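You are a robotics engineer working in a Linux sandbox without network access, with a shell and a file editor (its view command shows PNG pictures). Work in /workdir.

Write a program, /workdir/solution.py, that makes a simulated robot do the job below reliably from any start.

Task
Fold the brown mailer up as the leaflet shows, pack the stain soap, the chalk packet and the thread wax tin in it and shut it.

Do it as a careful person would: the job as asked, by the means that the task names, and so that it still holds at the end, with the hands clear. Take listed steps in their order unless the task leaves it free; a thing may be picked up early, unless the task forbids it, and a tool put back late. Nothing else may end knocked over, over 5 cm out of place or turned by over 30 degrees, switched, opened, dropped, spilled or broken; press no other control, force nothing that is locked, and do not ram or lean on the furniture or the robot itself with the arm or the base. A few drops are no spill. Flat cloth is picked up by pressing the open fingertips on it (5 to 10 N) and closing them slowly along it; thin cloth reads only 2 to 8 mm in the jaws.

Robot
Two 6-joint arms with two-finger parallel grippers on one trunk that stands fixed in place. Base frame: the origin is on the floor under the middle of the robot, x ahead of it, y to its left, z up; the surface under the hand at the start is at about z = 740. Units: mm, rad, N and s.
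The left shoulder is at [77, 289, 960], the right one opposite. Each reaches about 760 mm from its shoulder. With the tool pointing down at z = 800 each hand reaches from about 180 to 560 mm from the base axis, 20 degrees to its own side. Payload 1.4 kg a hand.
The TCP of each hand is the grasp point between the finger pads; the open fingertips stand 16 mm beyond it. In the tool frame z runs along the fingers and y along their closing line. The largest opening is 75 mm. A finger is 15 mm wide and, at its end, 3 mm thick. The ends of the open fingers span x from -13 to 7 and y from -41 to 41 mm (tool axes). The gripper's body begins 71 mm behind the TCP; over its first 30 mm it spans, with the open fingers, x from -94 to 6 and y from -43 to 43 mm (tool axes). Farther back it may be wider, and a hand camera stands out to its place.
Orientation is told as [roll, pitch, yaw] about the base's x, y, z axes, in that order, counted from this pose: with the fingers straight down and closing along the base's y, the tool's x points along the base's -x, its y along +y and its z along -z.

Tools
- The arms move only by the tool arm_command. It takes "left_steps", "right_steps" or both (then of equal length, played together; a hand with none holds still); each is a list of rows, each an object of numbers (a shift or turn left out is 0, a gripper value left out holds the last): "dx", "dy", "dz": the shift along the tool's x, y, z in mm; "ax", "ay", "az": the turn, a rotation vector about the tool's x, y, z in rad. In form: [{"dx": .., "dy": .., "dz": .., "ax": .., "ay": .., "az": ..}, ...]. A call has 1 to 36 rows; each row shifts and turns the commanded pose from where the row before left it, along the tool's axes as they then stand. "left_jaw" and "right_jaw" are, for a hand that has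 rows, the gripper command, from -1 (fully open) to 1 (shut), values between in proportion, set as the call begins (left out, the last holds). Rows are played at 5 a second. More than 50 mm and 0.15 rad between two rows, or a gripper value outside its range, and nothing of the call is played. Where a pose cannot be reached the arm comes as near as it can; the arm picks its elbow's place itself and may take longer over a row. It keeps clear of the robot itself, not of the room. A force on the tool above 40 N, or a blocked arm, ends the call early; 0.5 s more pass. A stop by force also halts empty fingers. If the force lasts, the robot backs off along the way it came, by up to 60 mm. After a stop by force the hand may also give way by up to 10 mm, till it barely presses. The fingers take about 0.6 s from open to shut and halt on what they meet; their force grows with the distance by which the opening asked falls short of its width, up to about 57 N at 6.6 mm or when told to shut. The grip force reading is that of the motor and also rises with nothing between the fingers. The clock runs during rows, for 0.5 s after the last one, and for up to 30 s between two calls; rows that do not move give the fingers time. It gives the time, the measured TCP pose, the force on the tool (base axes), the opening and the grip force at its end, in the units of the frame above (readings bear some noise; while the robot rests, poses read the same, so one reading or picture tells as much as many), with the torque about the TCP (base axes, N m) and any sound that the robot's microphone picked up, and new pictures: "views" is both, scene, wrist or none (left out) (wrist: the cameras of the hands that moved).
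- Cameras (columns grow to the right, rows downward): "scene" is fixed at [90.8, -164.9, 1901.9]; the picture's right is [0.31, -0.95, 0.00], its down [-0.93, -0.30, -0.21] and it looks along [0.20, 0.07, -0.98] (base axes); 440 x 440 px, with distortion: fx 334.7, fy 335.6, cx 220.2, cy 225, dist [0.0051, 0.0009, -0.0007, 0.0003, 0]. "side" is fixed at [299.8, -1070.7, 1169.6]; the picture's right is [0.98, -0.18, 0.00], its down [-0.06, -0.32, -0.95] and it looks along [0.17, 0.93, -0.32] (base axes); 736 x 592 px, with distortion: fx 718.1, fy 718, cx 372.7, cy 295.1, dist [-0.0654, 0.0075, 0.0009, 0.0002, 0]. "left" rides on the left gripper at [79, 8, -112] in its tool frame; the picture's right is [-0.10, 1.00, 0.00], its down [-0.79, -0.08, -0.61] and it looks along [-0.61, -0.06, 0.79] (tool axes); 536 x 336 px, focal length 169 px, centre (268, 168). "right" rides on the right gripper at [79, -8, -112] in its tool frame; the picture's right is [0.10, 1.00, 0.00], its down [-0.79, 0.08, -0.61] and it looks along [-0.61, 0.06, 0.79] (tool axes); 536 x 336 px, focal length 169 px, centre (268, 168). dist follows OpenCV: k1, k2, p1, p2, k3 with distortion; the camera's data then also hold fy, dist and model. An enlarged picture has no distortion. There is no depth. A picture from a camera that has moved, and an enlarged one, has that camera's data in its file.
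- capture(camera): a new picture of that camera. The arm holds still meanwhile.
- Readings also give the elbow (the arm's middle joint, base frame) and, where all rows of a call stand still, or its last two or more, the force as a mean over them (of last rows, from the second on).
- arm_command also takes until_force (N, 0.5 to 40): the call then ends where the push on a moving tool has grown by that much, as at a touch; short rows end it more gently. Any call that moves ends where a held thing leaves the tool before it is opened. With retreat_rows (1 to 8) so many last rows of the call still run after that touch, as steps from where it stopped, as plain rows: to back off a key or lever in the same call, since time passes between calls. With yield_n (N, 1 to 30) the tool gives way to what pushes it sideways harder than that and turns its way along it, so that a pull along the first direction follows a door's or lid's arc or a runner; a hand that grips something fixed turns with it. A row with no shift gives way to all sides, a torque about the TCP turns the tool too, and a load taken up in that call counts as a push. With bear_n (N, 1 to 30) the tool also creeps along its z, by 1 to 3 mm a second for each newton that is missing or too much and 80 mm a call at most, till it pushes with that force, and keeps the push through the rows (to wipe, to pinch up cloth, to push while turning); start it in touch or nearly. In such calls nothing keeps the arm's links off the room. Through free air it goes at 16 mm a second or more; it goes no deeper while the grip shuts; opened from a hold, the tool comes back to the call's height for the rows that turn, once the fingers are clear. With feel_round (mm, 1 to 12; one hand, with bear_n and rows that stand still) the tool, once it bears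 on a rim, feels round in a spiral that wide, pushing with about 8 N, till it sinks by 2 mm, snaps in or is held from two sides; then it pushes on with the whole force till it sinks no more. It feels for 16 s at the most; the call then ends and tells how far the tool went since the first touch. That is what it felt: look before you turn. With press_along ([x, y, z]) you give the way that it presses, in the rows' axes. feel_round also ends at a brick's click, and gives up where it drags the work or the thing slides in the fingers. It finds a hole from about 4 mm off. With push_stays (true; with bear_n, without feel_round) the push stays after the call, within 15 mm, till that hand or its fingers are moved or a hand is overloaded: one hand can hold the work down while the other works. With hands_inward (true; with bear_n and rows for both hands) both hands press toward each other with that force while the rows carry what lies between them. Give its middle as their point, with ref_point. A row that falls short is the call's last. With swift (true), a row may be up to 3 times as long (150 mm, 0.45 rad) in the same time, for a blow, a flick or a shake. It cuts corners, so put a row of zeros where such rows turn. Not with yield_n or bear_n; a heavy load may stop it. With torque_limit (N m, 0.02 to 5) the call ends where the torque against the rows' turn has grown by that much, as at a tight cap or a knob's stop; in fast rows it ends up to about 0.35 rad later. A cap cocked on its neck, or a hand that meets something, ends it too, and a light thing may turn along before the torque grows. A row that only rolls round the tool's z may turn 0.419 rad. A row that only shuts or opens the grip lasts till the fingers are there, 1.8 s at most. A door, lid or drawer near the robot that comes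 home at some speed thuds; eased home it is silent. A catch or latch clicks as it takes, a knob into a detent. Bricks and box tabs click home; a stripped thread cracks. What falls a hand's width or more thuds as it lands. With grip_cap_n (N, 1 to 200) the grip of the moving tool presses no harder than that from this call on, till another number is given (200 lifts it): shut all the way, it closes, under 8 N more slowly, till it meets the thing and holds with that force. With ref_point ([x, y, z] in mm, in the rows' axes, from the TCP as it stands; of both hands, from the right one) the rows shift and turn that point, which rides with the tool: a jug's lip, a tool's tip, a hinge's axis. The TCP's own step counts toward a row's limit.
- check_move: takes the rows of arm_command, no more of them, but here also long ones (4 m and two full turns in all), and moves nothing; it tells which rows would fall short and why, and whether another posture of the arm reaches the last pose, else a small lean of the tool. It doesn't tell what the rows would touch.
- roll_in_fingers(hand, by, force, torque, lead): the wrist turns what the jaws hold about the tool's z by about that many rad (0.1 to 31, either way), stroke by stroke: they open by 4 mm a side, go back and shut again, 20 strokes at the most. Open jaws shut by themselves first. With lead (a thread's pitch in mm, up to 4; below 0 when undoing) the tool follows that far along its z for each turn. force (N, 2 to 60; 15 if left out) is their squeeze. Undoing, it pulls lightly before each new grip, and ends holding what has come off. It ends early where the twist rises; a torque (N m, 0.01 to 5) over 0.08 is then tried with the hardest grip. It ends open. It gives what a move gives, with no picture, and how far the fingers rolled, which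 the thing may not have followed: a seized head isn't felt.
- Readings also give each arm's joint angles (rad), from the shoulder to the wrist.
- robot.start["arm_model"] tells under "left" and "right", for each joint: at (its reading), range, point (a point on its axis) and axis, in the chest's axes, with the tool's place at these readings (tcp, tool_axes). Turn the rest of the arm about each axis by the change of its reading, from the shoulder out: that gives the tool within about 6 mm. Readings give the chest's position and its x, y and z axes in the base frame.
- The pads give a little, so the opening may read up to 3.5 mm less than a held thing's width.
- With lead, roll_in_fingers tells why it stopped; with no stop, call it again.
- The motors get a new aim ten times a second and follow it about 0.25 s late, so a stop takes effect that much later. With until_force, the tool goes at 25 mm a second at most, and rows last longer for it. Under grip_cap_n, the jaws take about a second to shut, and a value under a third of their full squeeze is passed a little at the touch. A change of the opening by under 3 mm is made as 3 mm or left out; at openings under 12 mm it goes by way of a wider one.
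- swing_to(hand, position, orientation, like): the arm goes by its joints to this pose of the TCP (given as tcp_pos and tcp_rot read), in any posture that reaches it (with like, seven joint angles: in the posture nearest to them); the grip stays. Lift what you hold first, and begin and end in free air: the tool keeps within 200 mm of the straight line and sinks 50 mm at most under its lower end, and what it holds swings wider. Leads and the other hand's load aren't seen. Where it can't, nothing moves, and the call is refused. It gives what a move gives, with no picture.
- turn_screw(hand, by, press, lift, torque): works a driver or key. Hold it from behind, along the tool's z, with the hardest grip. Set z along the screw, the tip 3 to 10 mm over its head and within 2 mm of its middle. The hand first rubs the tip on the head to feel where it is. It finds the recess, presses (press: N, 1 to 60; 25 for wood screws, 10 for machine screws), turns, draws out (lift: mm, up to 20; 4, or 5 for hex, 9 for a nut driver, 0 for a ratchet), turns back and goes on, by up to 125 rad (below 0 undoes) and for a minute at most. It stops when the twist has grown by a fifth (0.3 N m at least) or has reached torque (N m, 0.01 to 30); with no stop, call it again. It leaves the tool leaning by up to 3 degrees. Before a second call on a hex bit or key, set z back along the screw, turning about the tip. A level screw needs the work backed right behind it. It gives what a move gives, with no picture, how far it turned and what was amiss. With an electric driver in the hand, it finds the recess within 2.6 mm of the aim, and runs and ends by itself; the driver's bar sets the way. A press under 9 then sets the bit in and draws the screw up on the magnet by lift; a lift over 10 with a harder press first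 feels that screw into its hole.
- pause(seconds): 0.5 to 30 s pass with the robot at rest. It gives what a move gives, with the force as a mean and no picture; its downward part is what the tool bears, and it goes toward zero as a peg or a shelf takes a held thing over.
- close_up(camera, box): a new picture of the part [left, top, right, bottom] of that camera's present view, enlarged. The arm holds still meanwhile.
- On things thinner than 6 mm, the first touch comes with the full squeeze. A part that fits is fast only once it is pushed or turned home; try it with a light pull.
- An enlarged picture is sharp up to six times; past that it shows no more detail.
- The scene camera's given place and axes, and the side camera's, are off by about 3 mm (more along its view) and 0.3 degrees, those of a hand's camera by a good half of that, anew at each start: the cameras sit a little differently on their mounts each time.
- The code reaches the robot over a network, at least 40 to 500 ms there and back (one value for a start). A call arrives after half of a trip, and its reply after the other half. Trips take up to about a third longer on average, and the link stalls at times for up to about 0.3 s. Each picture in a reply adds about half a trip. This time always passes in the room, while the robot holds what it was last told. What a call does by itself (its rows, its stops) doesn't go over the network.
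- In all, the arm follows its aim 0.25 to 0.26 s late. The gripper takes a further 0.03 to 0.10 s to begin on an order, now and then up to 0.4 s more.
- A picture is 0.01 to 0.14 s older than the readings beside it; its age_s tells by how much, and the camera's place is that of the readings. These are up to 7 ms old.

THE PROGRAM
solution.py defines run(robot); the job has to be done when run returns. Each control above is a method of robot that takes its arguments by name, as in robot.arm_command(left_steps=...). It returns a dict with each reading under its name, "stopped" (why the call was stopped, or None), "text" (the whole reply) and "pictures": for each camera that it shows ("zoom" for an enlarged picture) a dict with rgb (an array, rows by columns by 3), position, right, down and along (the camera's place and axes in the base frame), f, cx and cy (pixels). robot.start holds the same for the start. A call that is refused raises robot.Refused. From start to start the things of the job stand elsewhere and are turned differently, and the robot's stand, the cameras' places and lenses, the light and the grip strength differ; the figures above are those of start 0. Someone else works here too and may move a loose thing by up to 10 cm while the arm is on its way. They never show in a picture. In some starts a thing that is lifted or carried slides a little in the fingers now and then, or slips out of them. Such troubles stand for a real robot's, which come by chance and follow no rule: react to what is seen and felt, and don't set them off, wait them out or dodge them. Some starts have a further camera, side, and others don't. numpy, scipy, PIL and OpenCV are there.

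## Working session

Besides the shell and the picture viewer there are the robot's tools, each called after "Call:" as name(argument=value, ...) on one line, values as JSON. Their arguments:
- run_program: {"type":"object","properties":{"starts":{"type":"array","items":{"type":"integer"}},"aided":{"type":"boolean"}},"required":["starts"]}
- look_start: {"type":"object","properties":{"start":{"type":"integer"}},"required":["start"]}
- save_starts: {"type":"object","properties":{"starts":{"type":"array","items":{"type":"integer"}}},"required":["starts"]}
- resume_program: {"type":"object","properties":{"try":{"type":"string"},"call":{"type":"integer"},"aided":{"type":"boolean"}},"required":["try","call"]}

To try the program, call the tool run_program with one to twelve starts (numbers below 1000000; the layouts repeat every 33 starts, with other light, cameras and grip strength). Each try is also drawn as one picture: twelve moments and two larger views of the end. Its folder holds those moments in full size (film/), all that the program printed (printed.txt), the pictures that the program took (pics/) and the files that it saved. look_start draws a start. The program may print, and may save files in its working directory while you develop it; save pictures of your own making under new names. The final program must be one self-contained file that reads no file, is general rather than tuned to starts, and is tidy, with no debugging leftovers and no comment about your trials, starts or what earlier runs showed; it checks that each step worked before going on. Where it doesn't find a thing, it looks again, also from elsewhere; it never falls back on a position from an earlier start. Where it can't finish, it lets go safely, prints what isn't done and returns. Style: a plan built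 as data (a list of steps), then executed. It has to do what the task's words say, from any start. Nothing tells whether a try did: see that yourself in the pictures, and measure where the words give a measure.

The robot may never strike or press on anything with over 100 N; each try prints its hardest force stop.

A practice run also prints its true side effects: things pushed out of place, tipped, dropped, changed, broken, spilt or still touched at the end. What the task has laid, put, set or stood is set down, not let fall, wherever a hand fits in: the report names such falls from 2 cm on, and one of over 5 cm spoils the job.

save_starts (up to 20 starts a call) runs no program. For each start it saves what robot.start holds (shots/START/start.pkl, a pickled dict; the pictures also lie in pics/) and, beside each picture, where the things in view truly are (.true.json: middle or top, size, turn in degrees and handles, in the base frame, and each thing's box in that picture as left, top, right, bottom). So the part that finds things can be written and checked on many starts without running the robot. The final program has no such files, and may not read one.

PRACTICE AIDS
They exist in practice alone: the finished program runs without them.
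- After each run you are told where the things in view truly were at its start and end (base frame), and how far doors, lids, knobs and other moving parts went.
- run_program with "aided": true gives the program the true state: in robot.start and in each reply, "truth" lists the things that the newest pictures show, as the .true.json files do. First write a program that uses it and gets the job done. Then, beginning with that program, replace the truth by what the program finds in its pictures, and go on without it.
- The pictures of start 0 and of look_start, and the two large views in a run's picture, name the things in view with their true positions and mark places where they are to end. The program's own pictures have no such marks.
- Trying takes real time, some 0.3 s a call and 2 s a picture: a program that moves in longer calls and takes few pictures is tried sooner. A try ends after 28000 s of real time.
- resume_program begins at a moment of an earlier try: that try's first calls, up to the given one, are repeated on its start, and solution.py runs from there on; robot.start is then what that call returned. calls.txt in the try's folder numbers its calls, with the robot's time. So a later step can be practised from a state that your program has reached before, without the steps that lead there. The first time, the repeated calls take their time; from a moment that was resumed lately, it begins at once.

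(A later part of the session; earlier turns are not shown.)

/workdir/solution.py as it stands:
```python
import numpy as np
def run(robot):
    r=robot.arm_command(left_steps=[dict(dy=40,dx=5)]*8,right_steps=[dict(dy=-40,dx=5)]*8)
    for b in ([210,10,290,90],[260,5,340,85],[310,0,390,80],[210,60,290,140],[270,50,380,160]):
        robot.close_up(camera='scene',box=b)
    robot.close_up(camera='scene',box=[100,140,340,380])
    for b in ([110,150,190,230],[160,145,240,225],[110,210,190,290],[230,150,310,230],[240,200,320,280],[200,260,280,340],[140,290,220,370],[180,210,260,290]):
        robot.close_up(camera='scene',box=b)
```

View /workdir/v/a.png

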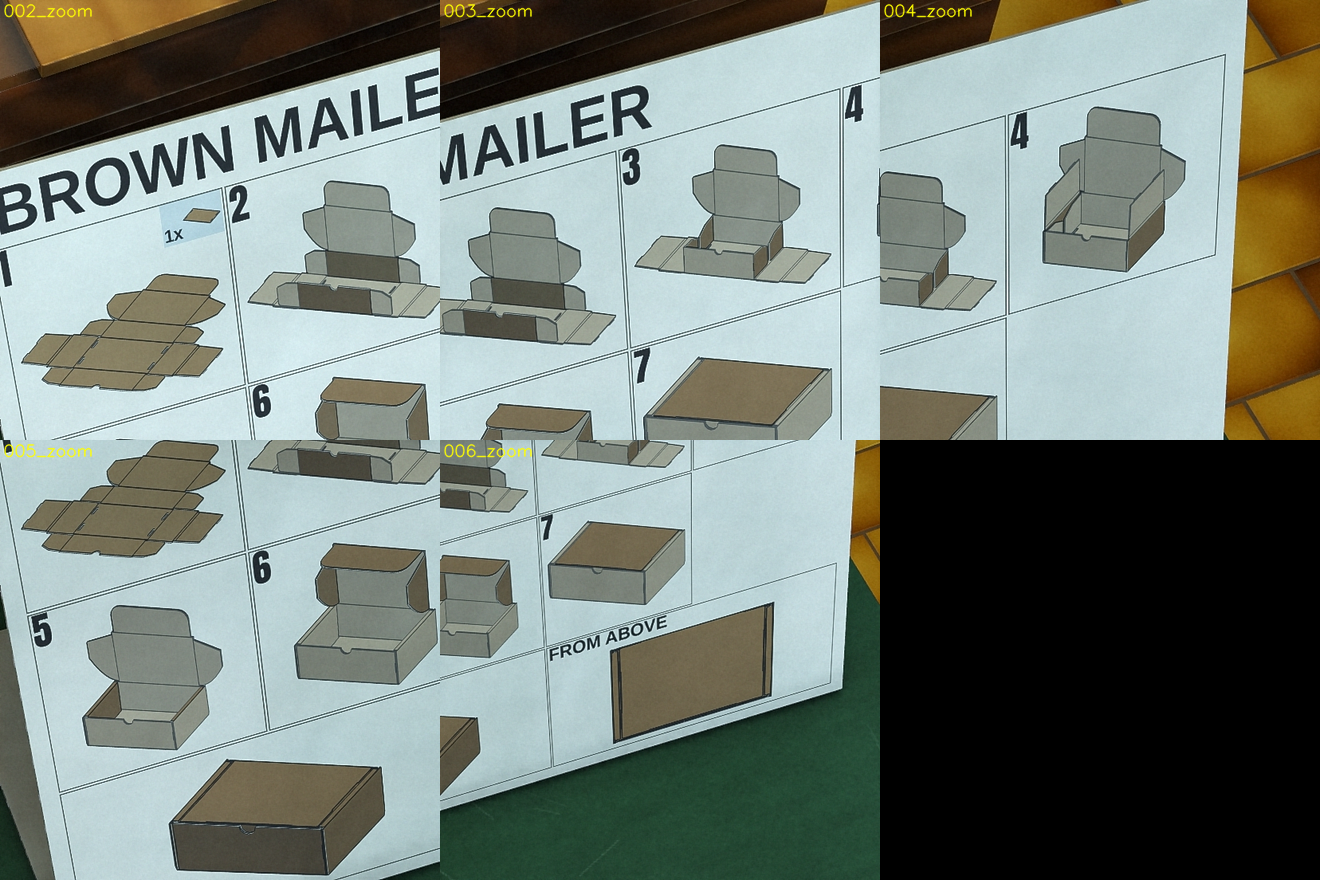

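```bash
cd /workdir; python3 -m pip list 2>/dev/null; which gcc g++ cc
```

```text
which: no gcc in (/usr/local/sbin:/usr/local/bin:/usr/sbin:/usr/bin:/sbin:/bin)
which: no g++ in (/usr/local/sbin:/usr/local/bin:/usr/sbin:/usr/bin:/sbin:/bin)
which: no cc in (/usr/local/sbin:/usr/local/bin:/usr/sbin:/usr/bin:/sbin:/bin)
```

View /workdir/v/b.png

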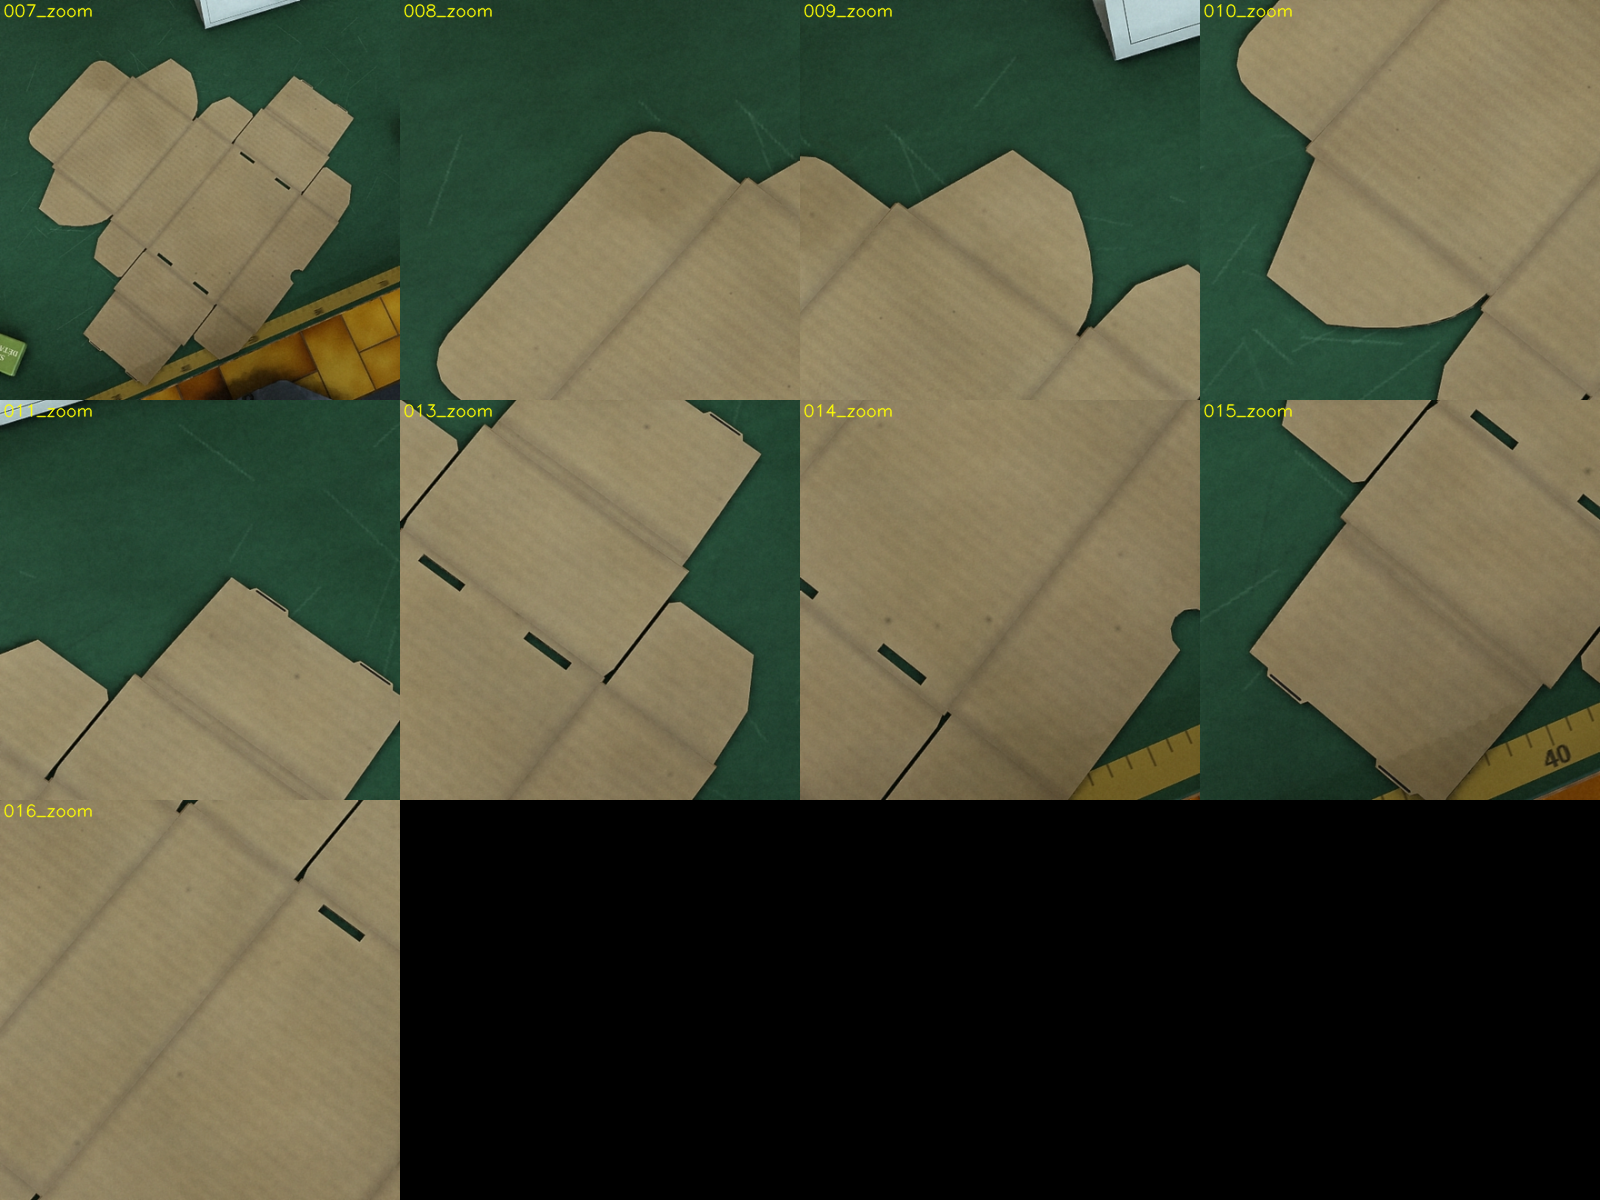

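```bash
cd /workdir; python3 -c "
import numpy,scipy,cv2,PIL;print(numpy.__version__,scipy.__version__,cv2.__version__,PIL.__version__)
for m in ['matplotlib','mujoco','numba','skimage','sklearn']:
    try: __import__(m); print(m,'ok')
    except Exception as e: print(m,'no')
"; cat > /tmp/rect.py <<'E'
import json,cv2,numpy as np
P='runs/003_start6/pics/'
def load(n):
    j=json.load(open(P+n+'.json')); j['rgb']=cv2.imread(P+n+'.png'); return j
def proj(c,X):
    d=X-np.array(c['position']); z=d@np.array(c['along'])
    return np.stack([c['cx']+c['f']*(d@np.array(c['right']))/z,c['cy']+c['f']*(d@np.array(c['down']))/z],-1)
a=np.radians(-61.0);c0=np.array([452,-28,743.])
R=np.array([[np.cos(a),-np.sin(a),0],[np.sin(a),np.cos(a),0],[0,0,1]])
S=3
xs=np.arange(-270,270,1/S);ys=np.arange(330,-150,-1/S)
X,Y=np.meshgrid(xs,ys)
W=np.stack([X,Y,0*X],-1)@R.T+c0
out=None
for n in ['007','008','009','010','011','013','014','015','016']:
    c=load(n+'_zoom'); uv=proj(c,W).astype(np.float32)-.5
    im=cv2.remap(c['rgb'],uv[...,0],uv[...,1],cv2.INTER_CUBIC)
    m=(uv>2).all(-1)&(uv<437).all(-1)
    if out is None: out=im
    out[m]=im[m]
cv2.imwrite('v/rect_raw.png',out)
for x in range(-250,251,50): cv2.line(out,((x+270)*S,0),((x+270)*S,20),(255,255,255));cv2.putText(out,str(x),((x+270)*S,35),0,.5,(255,255,255))
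for y in range(-150,331,50): cv2.line(out,(0,(330-y)*S),(20,(330-y)*S),(255,255,255));cv2.putText(out,str(y),(20,(330-y)*S),0,.5,(255,255,255))
cv2.imwrite('v/a.png',out)
o=cv2.imread('v/rect_raw.png').astype(float)
m=((o[...,2]-o[...,1])/(o[...,2]+o[...,1]+1)>-0.06)&(o[...,2]>70)
m=cv2.morphologyEx(m.astype(np.uint8),cv2.MORPH_OPEN,np.ones((3,3)))
cs,h=cv2.findContours(m,cv2.RETR_CCOMP,cv2.CHAIN_APPROX_NONE)
for c in sorted(cs,key=cv2.contourArea)[::-1][:8]:
    p=cv2.approxPolyDP(c,1.5,True)[:,0]
    print(cv2.contourArea(c)/9,[(round(float(x/S-270),1),round(float(330-y/S),1)) for x,y in p])
E
python3 /tmp/rect.py
```

```text
2.3.5 1.16.1 4.12.0 12.3.0
matplotlib no
mujoco ok
numba no
skimage no
sklearn no
147863.83333333334 [(-270.0, -29.7), (-270.0, -52.3), (-192.7, -95.0), (-174.7, -105.7), (-170.0, -107.7), (-168.7, -109.0), (-158.7, -113.7), (-157.0, -116.7), (-133.7, -129.7), (-130.3, -130.0), (-126.3, -131.7), (-121.3, -135.3), (-95.7, -149.7), (-57.7, -149.7), (-57.0, -149.0), (-56.7, -149.7), (-55.0, -149.7), (-64.7, -144.0), (-66.3, -144.3), (-67.0, -142.7), (-73.7, -139.0), (-75.3, -140.3), (-76.0, -137.7), (-81.7, -134.7), (-83.0, -135.0), (-86.0, -139.3), (-86.3, -138.7), (-84.3, -134.0), (-11.3, -134.0), (-9.7, -128.3), (-5.7, -124.3), (-1.3, -123.0), (5.3, -124.3), (9.7, -128.7), (11.0, -134.0), (100.3, -133.7), (100.3, -132.0), (102.7, -131.3), (131.7, -129.7), (157.3, -115.7), (157.3, -72.0), (153.7, -68.0), (100.7, -68.0), (100.3, -66.0), (103.3, -64.7), (108.3, -66.0), (173.0, -66.0), (173.3, -61.7), (245.7, -58.7), (246.0, -47.7), (249.0, -45.3), (249.0, -42.3), (248.3, -42.3), (248.3, -44.3), (247.3, -44.3), (247.3, -26.3), (248.3, -26.3), (248.3, -41.7), (249.0, -41.7), (249.0, -25.3), (246.0, -23.0), (246.0, 17.7), (249.0, 20.0), (249.0, 39.3),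 (246.0, 41.7), (245.7, 53.0), (188.0, 55.7), (173.3, 55.7), (172.7, 56.3), (172.7, 60.0), (108.3, 60.0), (103.3, 58.3), (100.0, 59.3), (100.3, 62.0), (153.0, 62.0), (157.0, 66.0), (156.7, 110.0), (131.7, 123.7), (101.3, 125.3), (100.0, 126.0), (100.0, 127.3), (99.0, 128.3), (92.0, 128.7), (92.3, 130.7), (100.3, 131.7), (110.3, 135.3), (120.0, 142.0), (132.0, 153.7), (142.0, 166.3), (151.3, 181.0), (151.3, 219.7), (92.0, 241.0), (92.0, 247.0), (90.7, 248.0), (86.7, 248.3), (86.7, 289.0), (85.0, 297.0), (79.7, 304.3), (73.0, 308.7), (65.0, 310.3), (-66.7, 310.3), (-75.0, 308.7), (-82.0, 304.0), (-87.0, 296.3), (-88.7, 288.3), (-88.3, 248.3), (-94.0, 247.0), (-94.0, 241.0), (-153.0, 219.3), (-153.0, 180.7), (-147.7, 172.3), (-134.0, 154.0), (-122.3, 142.3), (-114.0, 137.0), (-112.3, 135.0), (-111.0, 135.3), (-103.0, 131.7), (-94.0, 130.7), (-93.7, 128.3), (-100.3, 128.0), (-101.7, 127.0), (-102.0, 125.3), (-133.0, 123.3), (-158.0, 109.7), (-158.0, 65.3), (-154.0, 61.7), (-101.7, 61.7), (-101.3, 59.3), (-105.0, 58.3), (-109.0, 59.7), (-173.7, 59.7), (-174.7, 55.3), (-246.7, 52.3), (-247.0, 41.0), (-250.0, 39.0), (-250.0, 19.0), (-247.0, 17.0), (-246.7, -23.7), (-249.7, -26.0), (-249.7, -26.7), (-248.7, -26.3), (-248.0, -27.0), (-248.0, -45.3), (-248.7, -45.7), (-250.0, -44.7), (-251.3, -45.7), (-252.0, -45.0), (-250.7, -40.3), (-256.7, -36.7), (-258.0, -37.3), (-259.0, -35.3)]
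1879.0555555555557 [(-264.0, -65.0), (-262.0, -69.0), (-217.3, -124.3), (-216.7, -124.3), (-217.0, -122.0), (-216.3, -121.7), (-215.7, -123.3), (-211.0, -124.0), (-210.0, -126.0), (-208.0, -126.3), (-205.0, -125.3), (-202.3, -126.3), (-199.3, -129.0), (-197.3, -128.7), (-197.0, -130.0), (-194.0, -130.7), (-194.0, -129.7), (-192.7, -129.3), (-192.3, -130.7), (-188.7, -131.7), (-188.0, -131.0), (-186.7, -131.3), (-187.0, -129.7), (-186.0, -128.7), (-185.0, -129.3), (-182.7, -129.0), (-182.7, -127.3), (-180.3, -124.3), (-179.3, -125.0), (-176.7, -124.7), (-175.0, -122.3), (-171.0, -121.0), (-170.7, -119.3), (-168.3, -119.7), (-167.3, -120.7), (-165.7, -120.3), (-168.7, -117.3), (-177.3, -113.0), (-181.7, -112.3), (-189.3, -108.3), (-190.3, -107.3), (-190.0, -106.0), (-212.3, -93.3), (-214.3, -93.3), (-216.7, -92.0), (-218.0, -90.0), (-227.0, -84.7), (-232.7, -82.7), (-234.3, -81.3), (-237.7, -80.7), (-244.3, -75.7), (-248.7, -74.0), (-250.3, -72.3), (-251.7, -72.3), (-255.3, -69.0)]
974.2222222222222 [(253.7, 253.7), (235.7, 226.7), (235.7, 226.0), (238.0, 226.7), (239.0, 229.0), (240.7, 228.3), (240.7, 231.0), (243.7, 232.0), (247.7, 235.7), (248.0, 235.0), (241.7, 227.7), (239.0, 225.7), (234.7, 219.7), (237.3, 219.0), (236.7, 221.3), (239.0, 221.3), (239.0, 223.3), (241.0, 225.7), (241.7, 224.7), (240.7, 223.3), (242.7, 223.7), (242.3, 227.3), (243.0, 227.7), (243.3, 226.3), (244.7, 225.3), (244.0, 225.0), (244.3, 223.7), (247.7, 222.7), (246.0, 221.0), (245.0, 222.0), (243.0, 221.7), (242.7, 222.3), (240.3, 221.7), (240.7, 220.3), (243.0, 220.7), (243.7, 218.0), (242.7, 217.0), (243.3, 217.0), (244.7, 218.3), (244.3, 220.3), (246.3, 220.0), (247.3, 222.0), (255.7, 230.7), (255.3, 232.0), (259.0, 233.7), (259.7, 231.0), (256.0, 229.0), (255.7, 227.3), (254.0, 227.0), (250.7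, 223.7), (250.3, 222.3), (252.3, 221.0), (250.3, 220.3), (250.0, 219.0), (248.0, 218.7), (248.3, 217.7), (250.0, 217.3), (247.7, 217.0), (247.3, 219.0), (246.0, 218.3), (246.3, 217.3), (244.7, 217.0), (244.0, 215.3), (245.0, 214.0), (244.7, 212.7), (246.3, 212.7), (246.7, 213.7), (248.3, 212.3), (248.3, 208.3), (250.7, 209.3), (250.3, 211.0), (252.7, 211.3), (254.3, 213.7), (255.3, 211.7), (254.0, 211.0), (253.7, 209.3), (251.7, 209.7), (251.7, 209.0), (253.3, 208.0), (253.3, 206.0), (256.7, 206.0), (257.3, 204.0), (258.7, 204.7), (259.7, 203.7), (259.0, 202.7), (259.3, 201.0), (260.3, 201.0), (260.3, 202.7), (261.3, 202.0), (261.0, 198.0), (263.0, 198.0), (262.0, 199.3), (262.7, 201.0), (264.0, 201.3), (264.0, 202.3), (262.3, 202.3), (262.3, 203.7), (260.3, 203.7), (260.0, 204.7), (258.7, 205.0), (259.0, 205.7), (261.0, 204.3), (262.7, 204.3), (264.0, 206.3), (265.3, 206.0), (264.3, 204.3), (264.7, 203.0), (265.7, 202.7), (264.7, 202.3), (265.3, 201.3), (265.0, 199.7), (267.3, 199.7), (269.7, 202.7), (269.7, 208.3), (268.7, 209.0), (269.7, 209.7), (269.7, 210.7), (266.3, 212.3), (267.7, 213.0), (268.0, 212.3), (269.7, 212.3), (269.7, 225.0), (268.7, 225.3), (269.7, 226.3), (269.7, 235.0), (266.7, 239.0), (265.7, 239.3), (262.0, 235.0), (260.3, 234.0), (259.7, 234.3), (259.7, 235.7), (262.7, 238.0), (264.3, 242.0), (262.7, 243.0), (261.0, 240.3), (260.3, 240.7), (260.7, 242.7), (258.7, 242.7), (260.0, 244.7), (260.3, 247.0), (259.7, 247.7), (257.3, 247.0), (257.3, 249.7), (254.7, 253.3)]
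934.1666666666666 [(-240.0, -60.0), (-234.0, -59.7), (-174.3, -62.3), (-173.7, -66.3), (-169.3, -66.7), (-109.3, -66.3), (-104.0, -65.0), (-103.7, -65.7), (-101.3, -65.7), (-101.0, -68.0), (-101.7, -68.7), (-153.7, -68.3), (-157.7, -72.3), (-157.7, -90.7), (-159.0, -92.0), (-169.0, -85.7), (-170.3, -86.3), (-171.3, -84.3), (-178.0, -80.7), (-179.7, -81.0), (-180.3, -79.3), (-188.0, -75.7), (-194.7, -71.3), (-196.7, -71.3), (-197.0, -70.0), (-203.7, -66.3), (-205.3, -66.7), (-206.0, -65.0), (-212.3, -61.7), (-214.0, -61.7), (-217.0, -65.7), (-216.3, -62.0), (-217.3, -62.3), (-218.0, -61.3), (-225.0, -62.0), (-226.7, -61.0), (-227.7, -61.7), (-229.3, -61.7), (-229.7, -61.0), (-233.7, -61.7), (-235.7, -60.7), (-237.7, -62.0)]
923.2777777777778 [(-176.3, -143.3), (-175.0, -145.3), (-175.0, -147.0), (-172.7, -147.7), (-169.0, -147.0), (-166.3, -149.7), (-114.7, -149.7), (-118.7, -146.3), (-124.0, -144.3), (-133.7, -138.0), (-136.7, -137.0), (-138.0, -135.3), (-141.0, -135.0), (-145.3, -132.7), (-147.3, -129.3), (-163.3, -122.0), (-165.7, -122.3), (-167.0, -124.0)]
131.16666666666666 [(-99.3, -22.7), (-94.7, -23.0), (-94.7, -48.0), (-95.3, -49.0), (-99.7, -48.7)]
124.72222222222223 [(94.3, 42.3), (98.3, 42.3), (99.0, 41.0), (98.7, 16.3), (94.0, 16.7)]
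124.66666666666667 [(-99.3, 42.3), (-95.0, 42.0), (-95.3, 16.0), (-99.7, 16.3), (-100.0, 41.7)]
```

View /workdir/v/a.png

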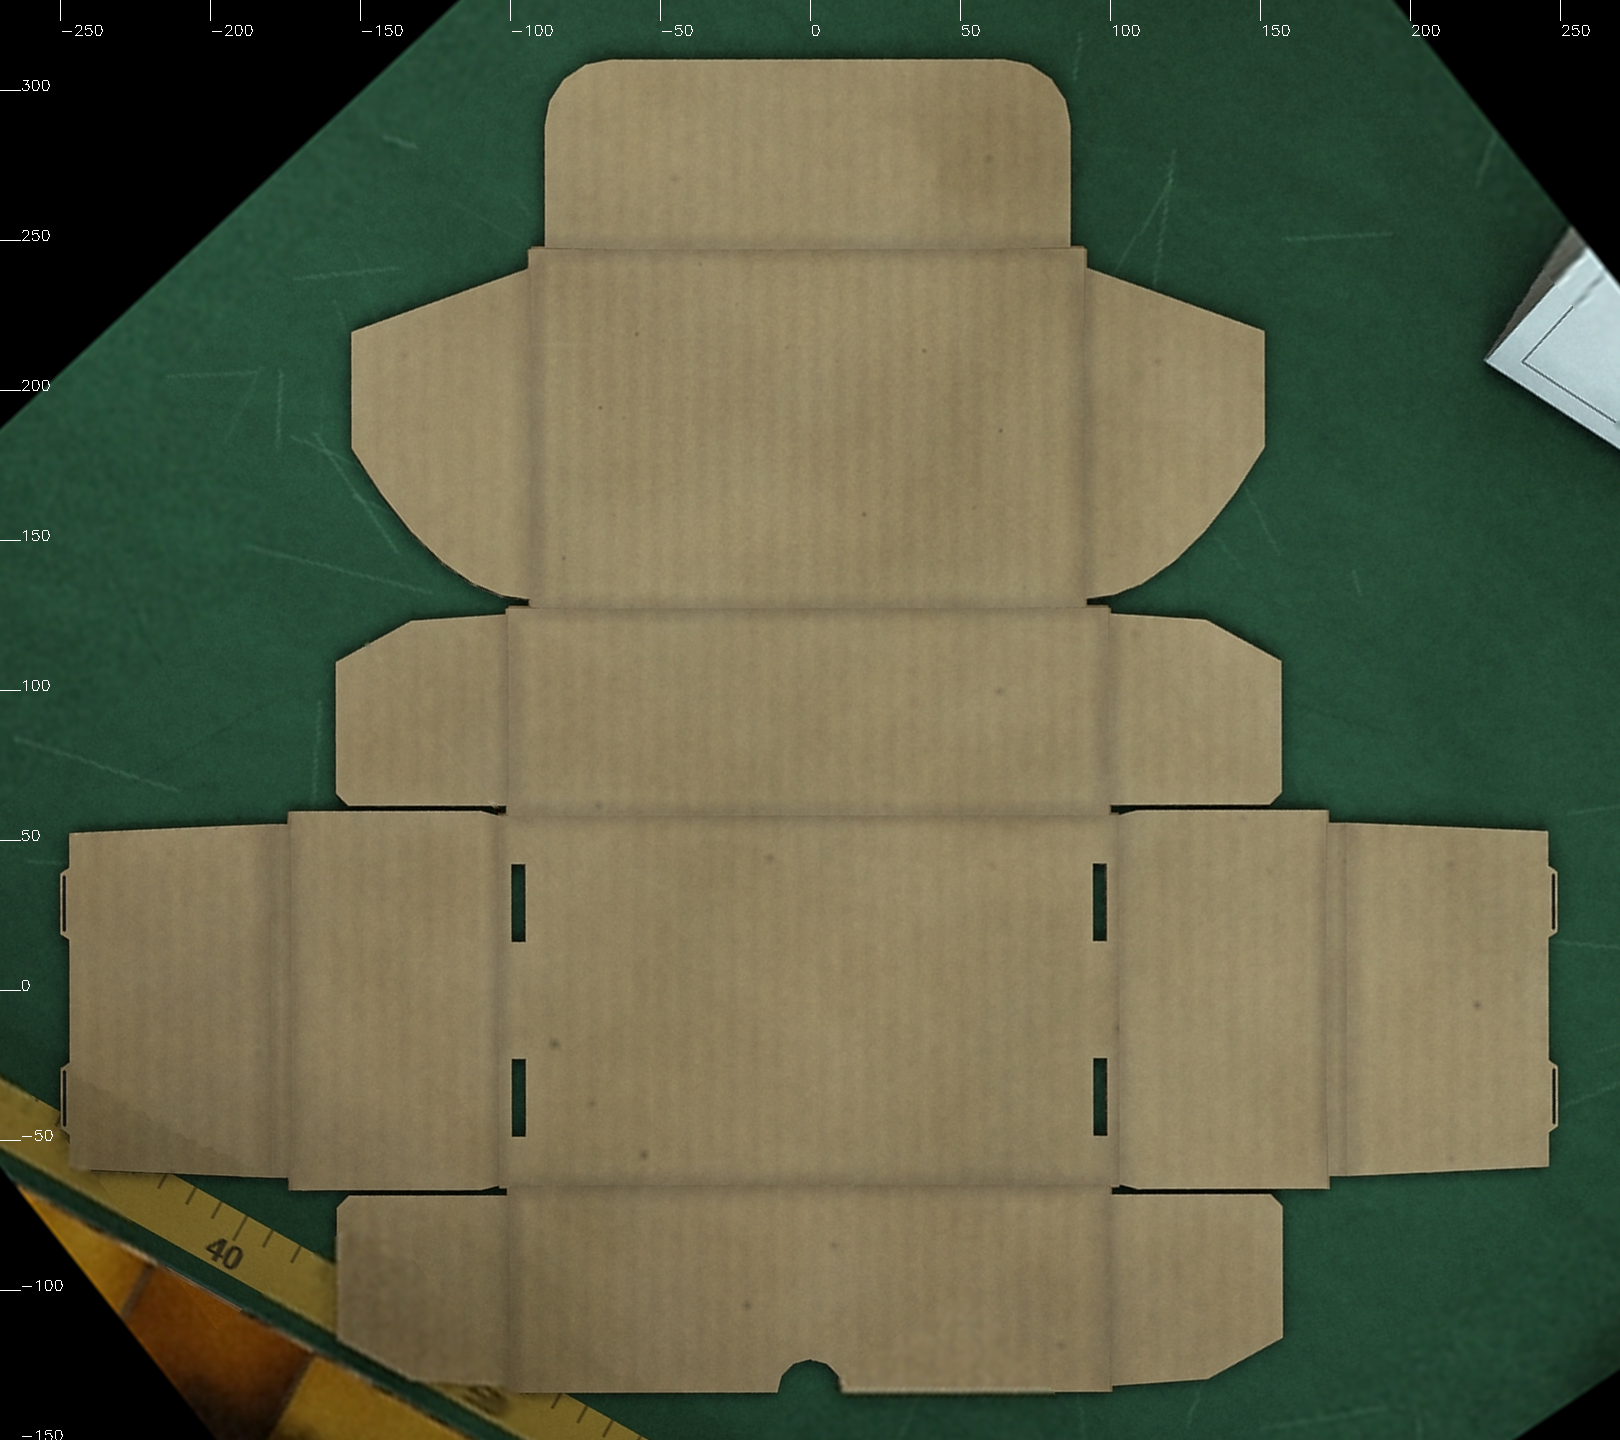

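```bash
cd /workdir; python3 -c "import mujoco;print(mujoco.__version__)"; mkdir -p exp; cat > exp/lib0.py <<'E'
import numpy as np, pickle, time
from scipy.spatial.transform import Rotation as Rot
np.set_printoptions(precision=2,suppress=True,linewidth=200)
DOWN=np.diag([-1.,1,-1])
def rpy(r): return Rot.from_euler('xyz',r).as_matrix()@DOWN
def to_rpy(R): return Rot.from_matrix(R@DOWN).as_euler('xyz')
def rv(v): return Rot.from_rotvec(v).as_matrix()
def logr(R): return Rot.from_matrix(R).as_rotvec()
def Rz(a): return rv([0,0,a])
SIDES=('left','right')
class Bot:
    def __init__(s,robot):
        s.robot=robot; s.r=robot.start; s.log=[]
        s.cmd={h:s.read(h) for h in SIDES}
    def read(s,h): return np.array(s.r[h+'_tcp_pos']),rpy(s.r[h+'_tcp_rot'])
    def path(s,h,way,step=25,turn=.1):
        p,R=s.cmd[h]; out=[]
        for q,Q in way:
            q=np.array(q,float); w=logr(R.T@Q)
            n=max(1,int(np.ceil(max(np.linalg.norm(q-p)/step,np.linalg.norm(w)/turn))))
            out+=[(p+(q-p)*(i+1)/n,R@rv(w*(i+1)/n)) for i in range(n)]
            p,R=q,Q
        return out
    def rows(s,h,poses):
        p,R=s.cmd[h]; rows=[]
        for q,Q in poses:
            d=R.T@(q-p); w=logr(R.T@Q)
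            rows.append(dict(zip(('dx','dy','dz','ax','ay','az'),map(float,[*d,*w])))); p,R=q,Q
        return rows
    def go(s,left=None,right=None,step=25,turn=.1,rest=0,tag='',**kw):
        P={h:s.path(h,w,step,turn) for h,w in (('left',left),('right',right)) if w is not None}
        n=max(len(p) for p in P.values())+rest
        for h in P: P[h]+=[P[h][-1]]*(n-len(P[h]))
        views=kw.pop('views','none')
        for i in range(0,n,36):
            a={h+'_steps':s.rows(h,P[h][i:i+36]) for h in P}
            s.r=s.robot.arm_command(**a,views=views if i+36>=n else 'none',**kw)
            for h in P: s.cmd[h]=P[h][i:i+36][-1]
            if s.r['stopped']:
                print('STOP',s.r['stopped'])
                for h in P: s.cmd[h]=s.read(h)
                break
        s.log.append((tag,dict(s.cmd),s.r))
        for h in P: s.show(h,tag)
        return s.r
    def show(s,h,tag=''):
        p,R=s.read(h); c,C=s.cmd[h]
        print(f"{s.r['time']:6.1f} {tag:10s} {h[0]} cmd{c} err{p-c} rerr{np.degrees(logr(R@C.T))} F{np.array(s.r[h+'_wrist_force'])} w{s.r[h+'_grip_width']}")
    def save(s): pickle.dump((s.robot.start,s.log),open('log.pkl','wb'))
E
cat > exp/e1.py <<'E'
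def run(robot):
    b=Bot(robot)
    print(robot.check_move(left_steps=[dict(dx=-400,dz=100)])['text'])
    print({k:v for k,v in robot.check_move(left_steps=[dict(dx=-10,dz=10)]).items()})
    b.go(left=[([250,400,950],DOWN)],right=[([250,-400,950],DOWN)],views='both')
    for i in range(3): b.go(left=[b.cmd['left']],tag='still')
    for i in range(5): b.go(left=[(b.cmd['left'][0]+[0,0,-2],DOWN)],tag='down2')
    for i in range(8): b.go(left=[(b.cmd['left'][0]+[0,0,2],DOWN)],tag='up2')
    for i in range(8): b.go(left=[(b.cmd['left'][0]+[0,-2,0],DOWN)],tag='y-2')
    for i in range(8): b.go(left=[(b.cmd['left'][0]+[2,0,0],DOWN)],tag='x+2')
    rng=np.random.default_rng(0)
    for h,sg in (('left',1),('right',-1)):
        for i in range(14):
            p=np.array([rng.uniform(330,450),sg*rng.uniform(-30,150),rng.uniform(800,900)])
            R=rpy([-sg*rng.uniform(-.1,.6),rng.uniform(-.5,.1),-sg*rng.uniform(-.8,1.5)])
            b.go(**{h:[(p,R)]},views='wrist',tag='cal',step=40,turn=.14)
        b.go(**{h:[(b.cmd[h][0]*[1,1,0]+[0,0,900],DOWN),([250,sg*400,950],DOWN)]})
    b.go(left=[([400,200,850],DOWN),([400,200,780],DOWN)])
    for z in range(770,735,-4): b.go(left=[([400,200,z],DOWN)],rest=2,tag='press')
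    b.go(left=[([400,200,850],DOWN)])
    b.save()
E
cat exp/lib0.py exp/e1.py > solution.py
```

```text
3.10.0
```

Call:
run_program(starts=[11], aided=true)

```text
start 11: the program ran to its end; ended at 117 s after 76 calls; force stops 0; side effects: none; picture: runs/004_start11/film.png
truly, at the start (base frame, mm): brown mailer middle [386.0, 27.0, 741.0], turned -90.0 degrees; stain soap middle [674.0, 365.0, 749.0], turned -121.0 degrees; brown mailer inside top [390.0, 27.0, 743.0], turned -90.0 degrees; chalk packet middle [663.0, 255.0, 748.0], turned 104.0 degrees; thread wax tin middle [617.0, -275.0, 748.0], turned -91.0 degrees; brown mailer right front ear middle [291.0, -100.0, 741.0], turned to -0.0 degrees (shut 90.0, open 0.0); brown mailer right outer wall middle [385.0, -111.0, 741.0], turned to 0.0 degrees (shut 90.0, open 0.0); brown mailer right wall top middle [385.0, -149.0, 741.0], turned to 0.0 degrees (shut 90.0, open 0.0); brown mailer right inner wall middle [385.0, -186.0, 741.0], turned to 0.0 degrees (shut 90.0, open 0.0); brown mailer front wall middle [290.0, 27.0, 741.0], turned to 0.0 degrees (shut 90.0, open 0.0); brown mailer right back ear middle [480.0, -101.0, 741.0], turned to 0.0 degrees (shut 90.0, open 0.0); brown mailer back wall middle [482.0, 27.0, 741.0], turned to -0.0 degrees (shut 90.0, open 0.0); brown mailer right lid wing middle [576.0, -92.0, 741.0], turned to 0.0 degrees (shut 90.0, open 0.0); brown mailer left front ear middle [292.0, 155.0, 741.0], turned to -0.0 degrees (shut 90.0, open 0.0); brown mailer left outer wall middle [386.0, 165.0, 741.0], turned to 0.0 degrees (shut 90.0, open 0.0); brown mailer left inner wall middle [387.0, 240.0, 741.0], turned to 0.0 degrees (shut 90.0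, open 0.0)
truly, at the end (base frame, mm): brown mailer middle [386.0, 27.0, 742.0], turned -90.0 degrees; stain soap middle [674.0, 365.0, 749.0], turned -121.0 degrees; brown mailer inside top [390.0, 27.0, 743.0], turned -90.0 degrees; chalk packet middle [663.0, 255.0, 748.0], turned 104.0 degrees; thread wax tin middle [617.0, -275.0, 748.0], turned -91.0 degrees; brown mailer left wall top middle [387.0, 203.0, 742.0], turned to -0.1 degrees (shut 90.0, open 0.0); brown mailer left inner wall middle [387.0, 240.0, 742.0], turned to 0.1 degrees (shut 90.0, open 0.0); brown mailer left outer wall middle [386.0, 165.0, 742.0], turned to 0.0 degrees (shut 90.0, open 0.0); brown mailer left front ear middle [292.0, 155.0, 742.0], turned to 0.0 degrees (shut 90.0, open 0.0); brown mailer left back ear middle [481.0, 154.0, 742.0], turned to -0.0 degrees (shut 90.0, open 0.0); brown mailer front wall middle [290.0, 27.0, 742.0], turned to 0.0 degrees (shut 90.0, open 0.0); brown mailer back wall middle [482.0, 27.0, 742.0], turned to -0.0 degrees (shut 90.0, open 0.0); brown mailer left lid wing middle [577.0, 144.0, 742.0], turned to -0.0 degrees (shut 90.0, open 0.0); brown mailer lid middle [576.0, 26.0, 741.0], turned to 0.0 degrees (shut 90.0, open 0.0); brown mailer right inner wall middle [385.0, -186.0, 742.0], turned to -0.0 degrees (shut 90.0, open 0.0); brown mailer right front ear middle [291.0, -100.0, 742.0], turned to 0.0 degrees (shut 90.0, open 0.0)
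truly, parts that move: brown mailer right front ear turns from 90 (shut) to 0 (open) degrees: -0 at the start, -0 to -0 on the way, 0 at the end; brown mailer right outer wall turns from 90 (shut) to 0 (open) degrees: 0 at the start, 0 to 0 on the way, -0 at the end; brown mailer right wall top turns from 90 (shut) to 0 (open) degrees: 0 at the start, 0 to 0 on the way, 0 at the end; brown mailer right inner wall turns from 90 (shut) to 0 (open) degrees: 0 at the start, 0 to 0 on the way, -0 at the end; brown mailer front wall turns from 90 (shut) to 0 (open) degrees: 0 at the start, 0 to 0 on the way, 0 at the end; brown mailer right back ear turns from 90 (shut) to 0 (open) degrees: 0 at the start, 0 to 0 on the way, 0 at the end; brown mailer back wall turns from 90 (shut) to 0 (open) degrees: -0 at the start, -0 to -0 on the way, -0 at the end; brown mailer right lid wing turns from 90 (shut) to 0 (open) degrees: 0 at the start, 0 to 0 on the way, 0 at the end
34.86 -101.76  861.44] err[-9.96 21.16 15.86] rerr[ 8.98 -2.89 -5.64] F[ 4.7  2.5 -0.3] w75.0
  80.3 cal        r cmd[420.95 -62.3  892.91] err[-4.35  5.1  30.69] rerr[ 8.7  -6.   -9.68] F[-4.6 -2.1 -1.1] w75.0
  82.0 cal        r cmd[371.32 -47.45 896.61] err[-17.12   4.65  19.89] rerr[ 7.18  0.55 -9.73] F[3.1 1.7 0.2] w75.0
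  83.9 cal        r cmd[436.57 -10.66 812.46] err[ 1.93 12.26 42.24] rerr[  9.1   -4.81 -10.37] F[-5.1 -3.1 -1.1] w75.0
  84.9 cal        r cmd[427.17 -70.89 828.84] err[ 1.13  7.99 24.46] rerr[  7.46  -5.08 -11.19] F[5.  1.7 0.7] w75.0
  87.2 cal        r cmd[445.09 -36.49 855.26] err[-11.29   0.69  22.14] rerr[ 7.08 -1.47 -5.32] F[ 6.2  2.3 -0.7] w75.0
  90.2 cal        r cmd[ 378.78 -133.79  804.31] err[-7.38 25.59 25.39] rerr[  7.55  -4.73 -10.51] F[-1.1  0.2  2. ] w75.0
  91.5 cal        r cmd[331.19 -35.71 807.86] err[-11.29  23.91  23.14] rerr[ 7.51 -1.25 -4.37] F[4.2 3.4 0. ] w75.0
  93.5 cal        r cmd[443.26   7.17 886.48] err[ 2.84  1.33 46.72] rerr[11.14 -5.01 -6.11] F[-5.1 -5.6 -1.3] w75.0
  95.8 cal        r cmd[ 388.66 -145.76  877.57] err[-18.06   8.36  12.53] rerr[  6.77  -2.54 -11.51] F[ 4.3  1.8 -0.3] w75.0
 101.5            r cmd[ 250. -400.  950.] err[-54.8  19.6 -26.7] rerr[  6.89  -3.34 -10.3 ] F[ 3.3 -2.   1.4] w75.0
 104.9            l cmd[400. 200. 780.] err[-32.1   2.  -10.8] rerr[-3.88 -0.51  6.46] F[0.2 0.9 1.1] w75.0
 106.1 press      l cmd[400. 200. 770.] err[-26.7  -0.4 -10.4] rerr[-4.21 -1.62  6.53] F[0.4 0.8 1.2] w75.0
 107.3 press      l cmd[400. 200. 766.] err[-27.   -0.5  -7.3] rerr[-4.09 -1.73  6.53] F[-0.8  1.   4.6] w75.0
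 108.5 press      l cmd[400. 200. 762.] err[-27.   -0.5  -3.8] rerr[-4.03 -1.72  6.53] F[-1.4  0.9  7.5] w74.9
 109.7 press      l cmd[400. 200. 758.] err[-26.7  -0.6  -0.1] rerr[-3.92 -1.72  6.53] F[-1.5  0.5 10.8] w74.9
 110.9 press      l cmd[400. 200. 754.] err[-26.7  -0.5   3.4] rerr[-3.92 -1.72  6.65] F[-3.5  0.4 13.1] w74.9
 112.1 press      l cmd[400. 200. 750.] err[-26.7  -0.6   6.6] rerr[-3.52 -1.58  6.66] F[-3.5  0.7 14.7] w74.9
 113.3 press      l cmd[400. 200. 746.] err[-26.7  -0.6  10.1] rerr[-3.42 -1.41  6.66] F[-3.7  0.5 17.9] w74.9
 114.5 press      l cmd[400. 200. 742.] err[-26.7  -0.9  13.7] rerr[-3.03 -1.27  6.67] F[-2.8  0.7 20. ] w74.9
 115.7 press      l cmd[400. 200. 738.] err[-26.6  -0.6  17.3] rerr[-3.03 -1.21  6.79] F[-1.8  0.7 22.4] w74.9
 117.3            l cmd[400. 200. 850.] err[-34.3   4.2 -27.3] rerr[-2.99 -0.87  7.08] F[-1.3 -1.2 -1.8] w75.0
```

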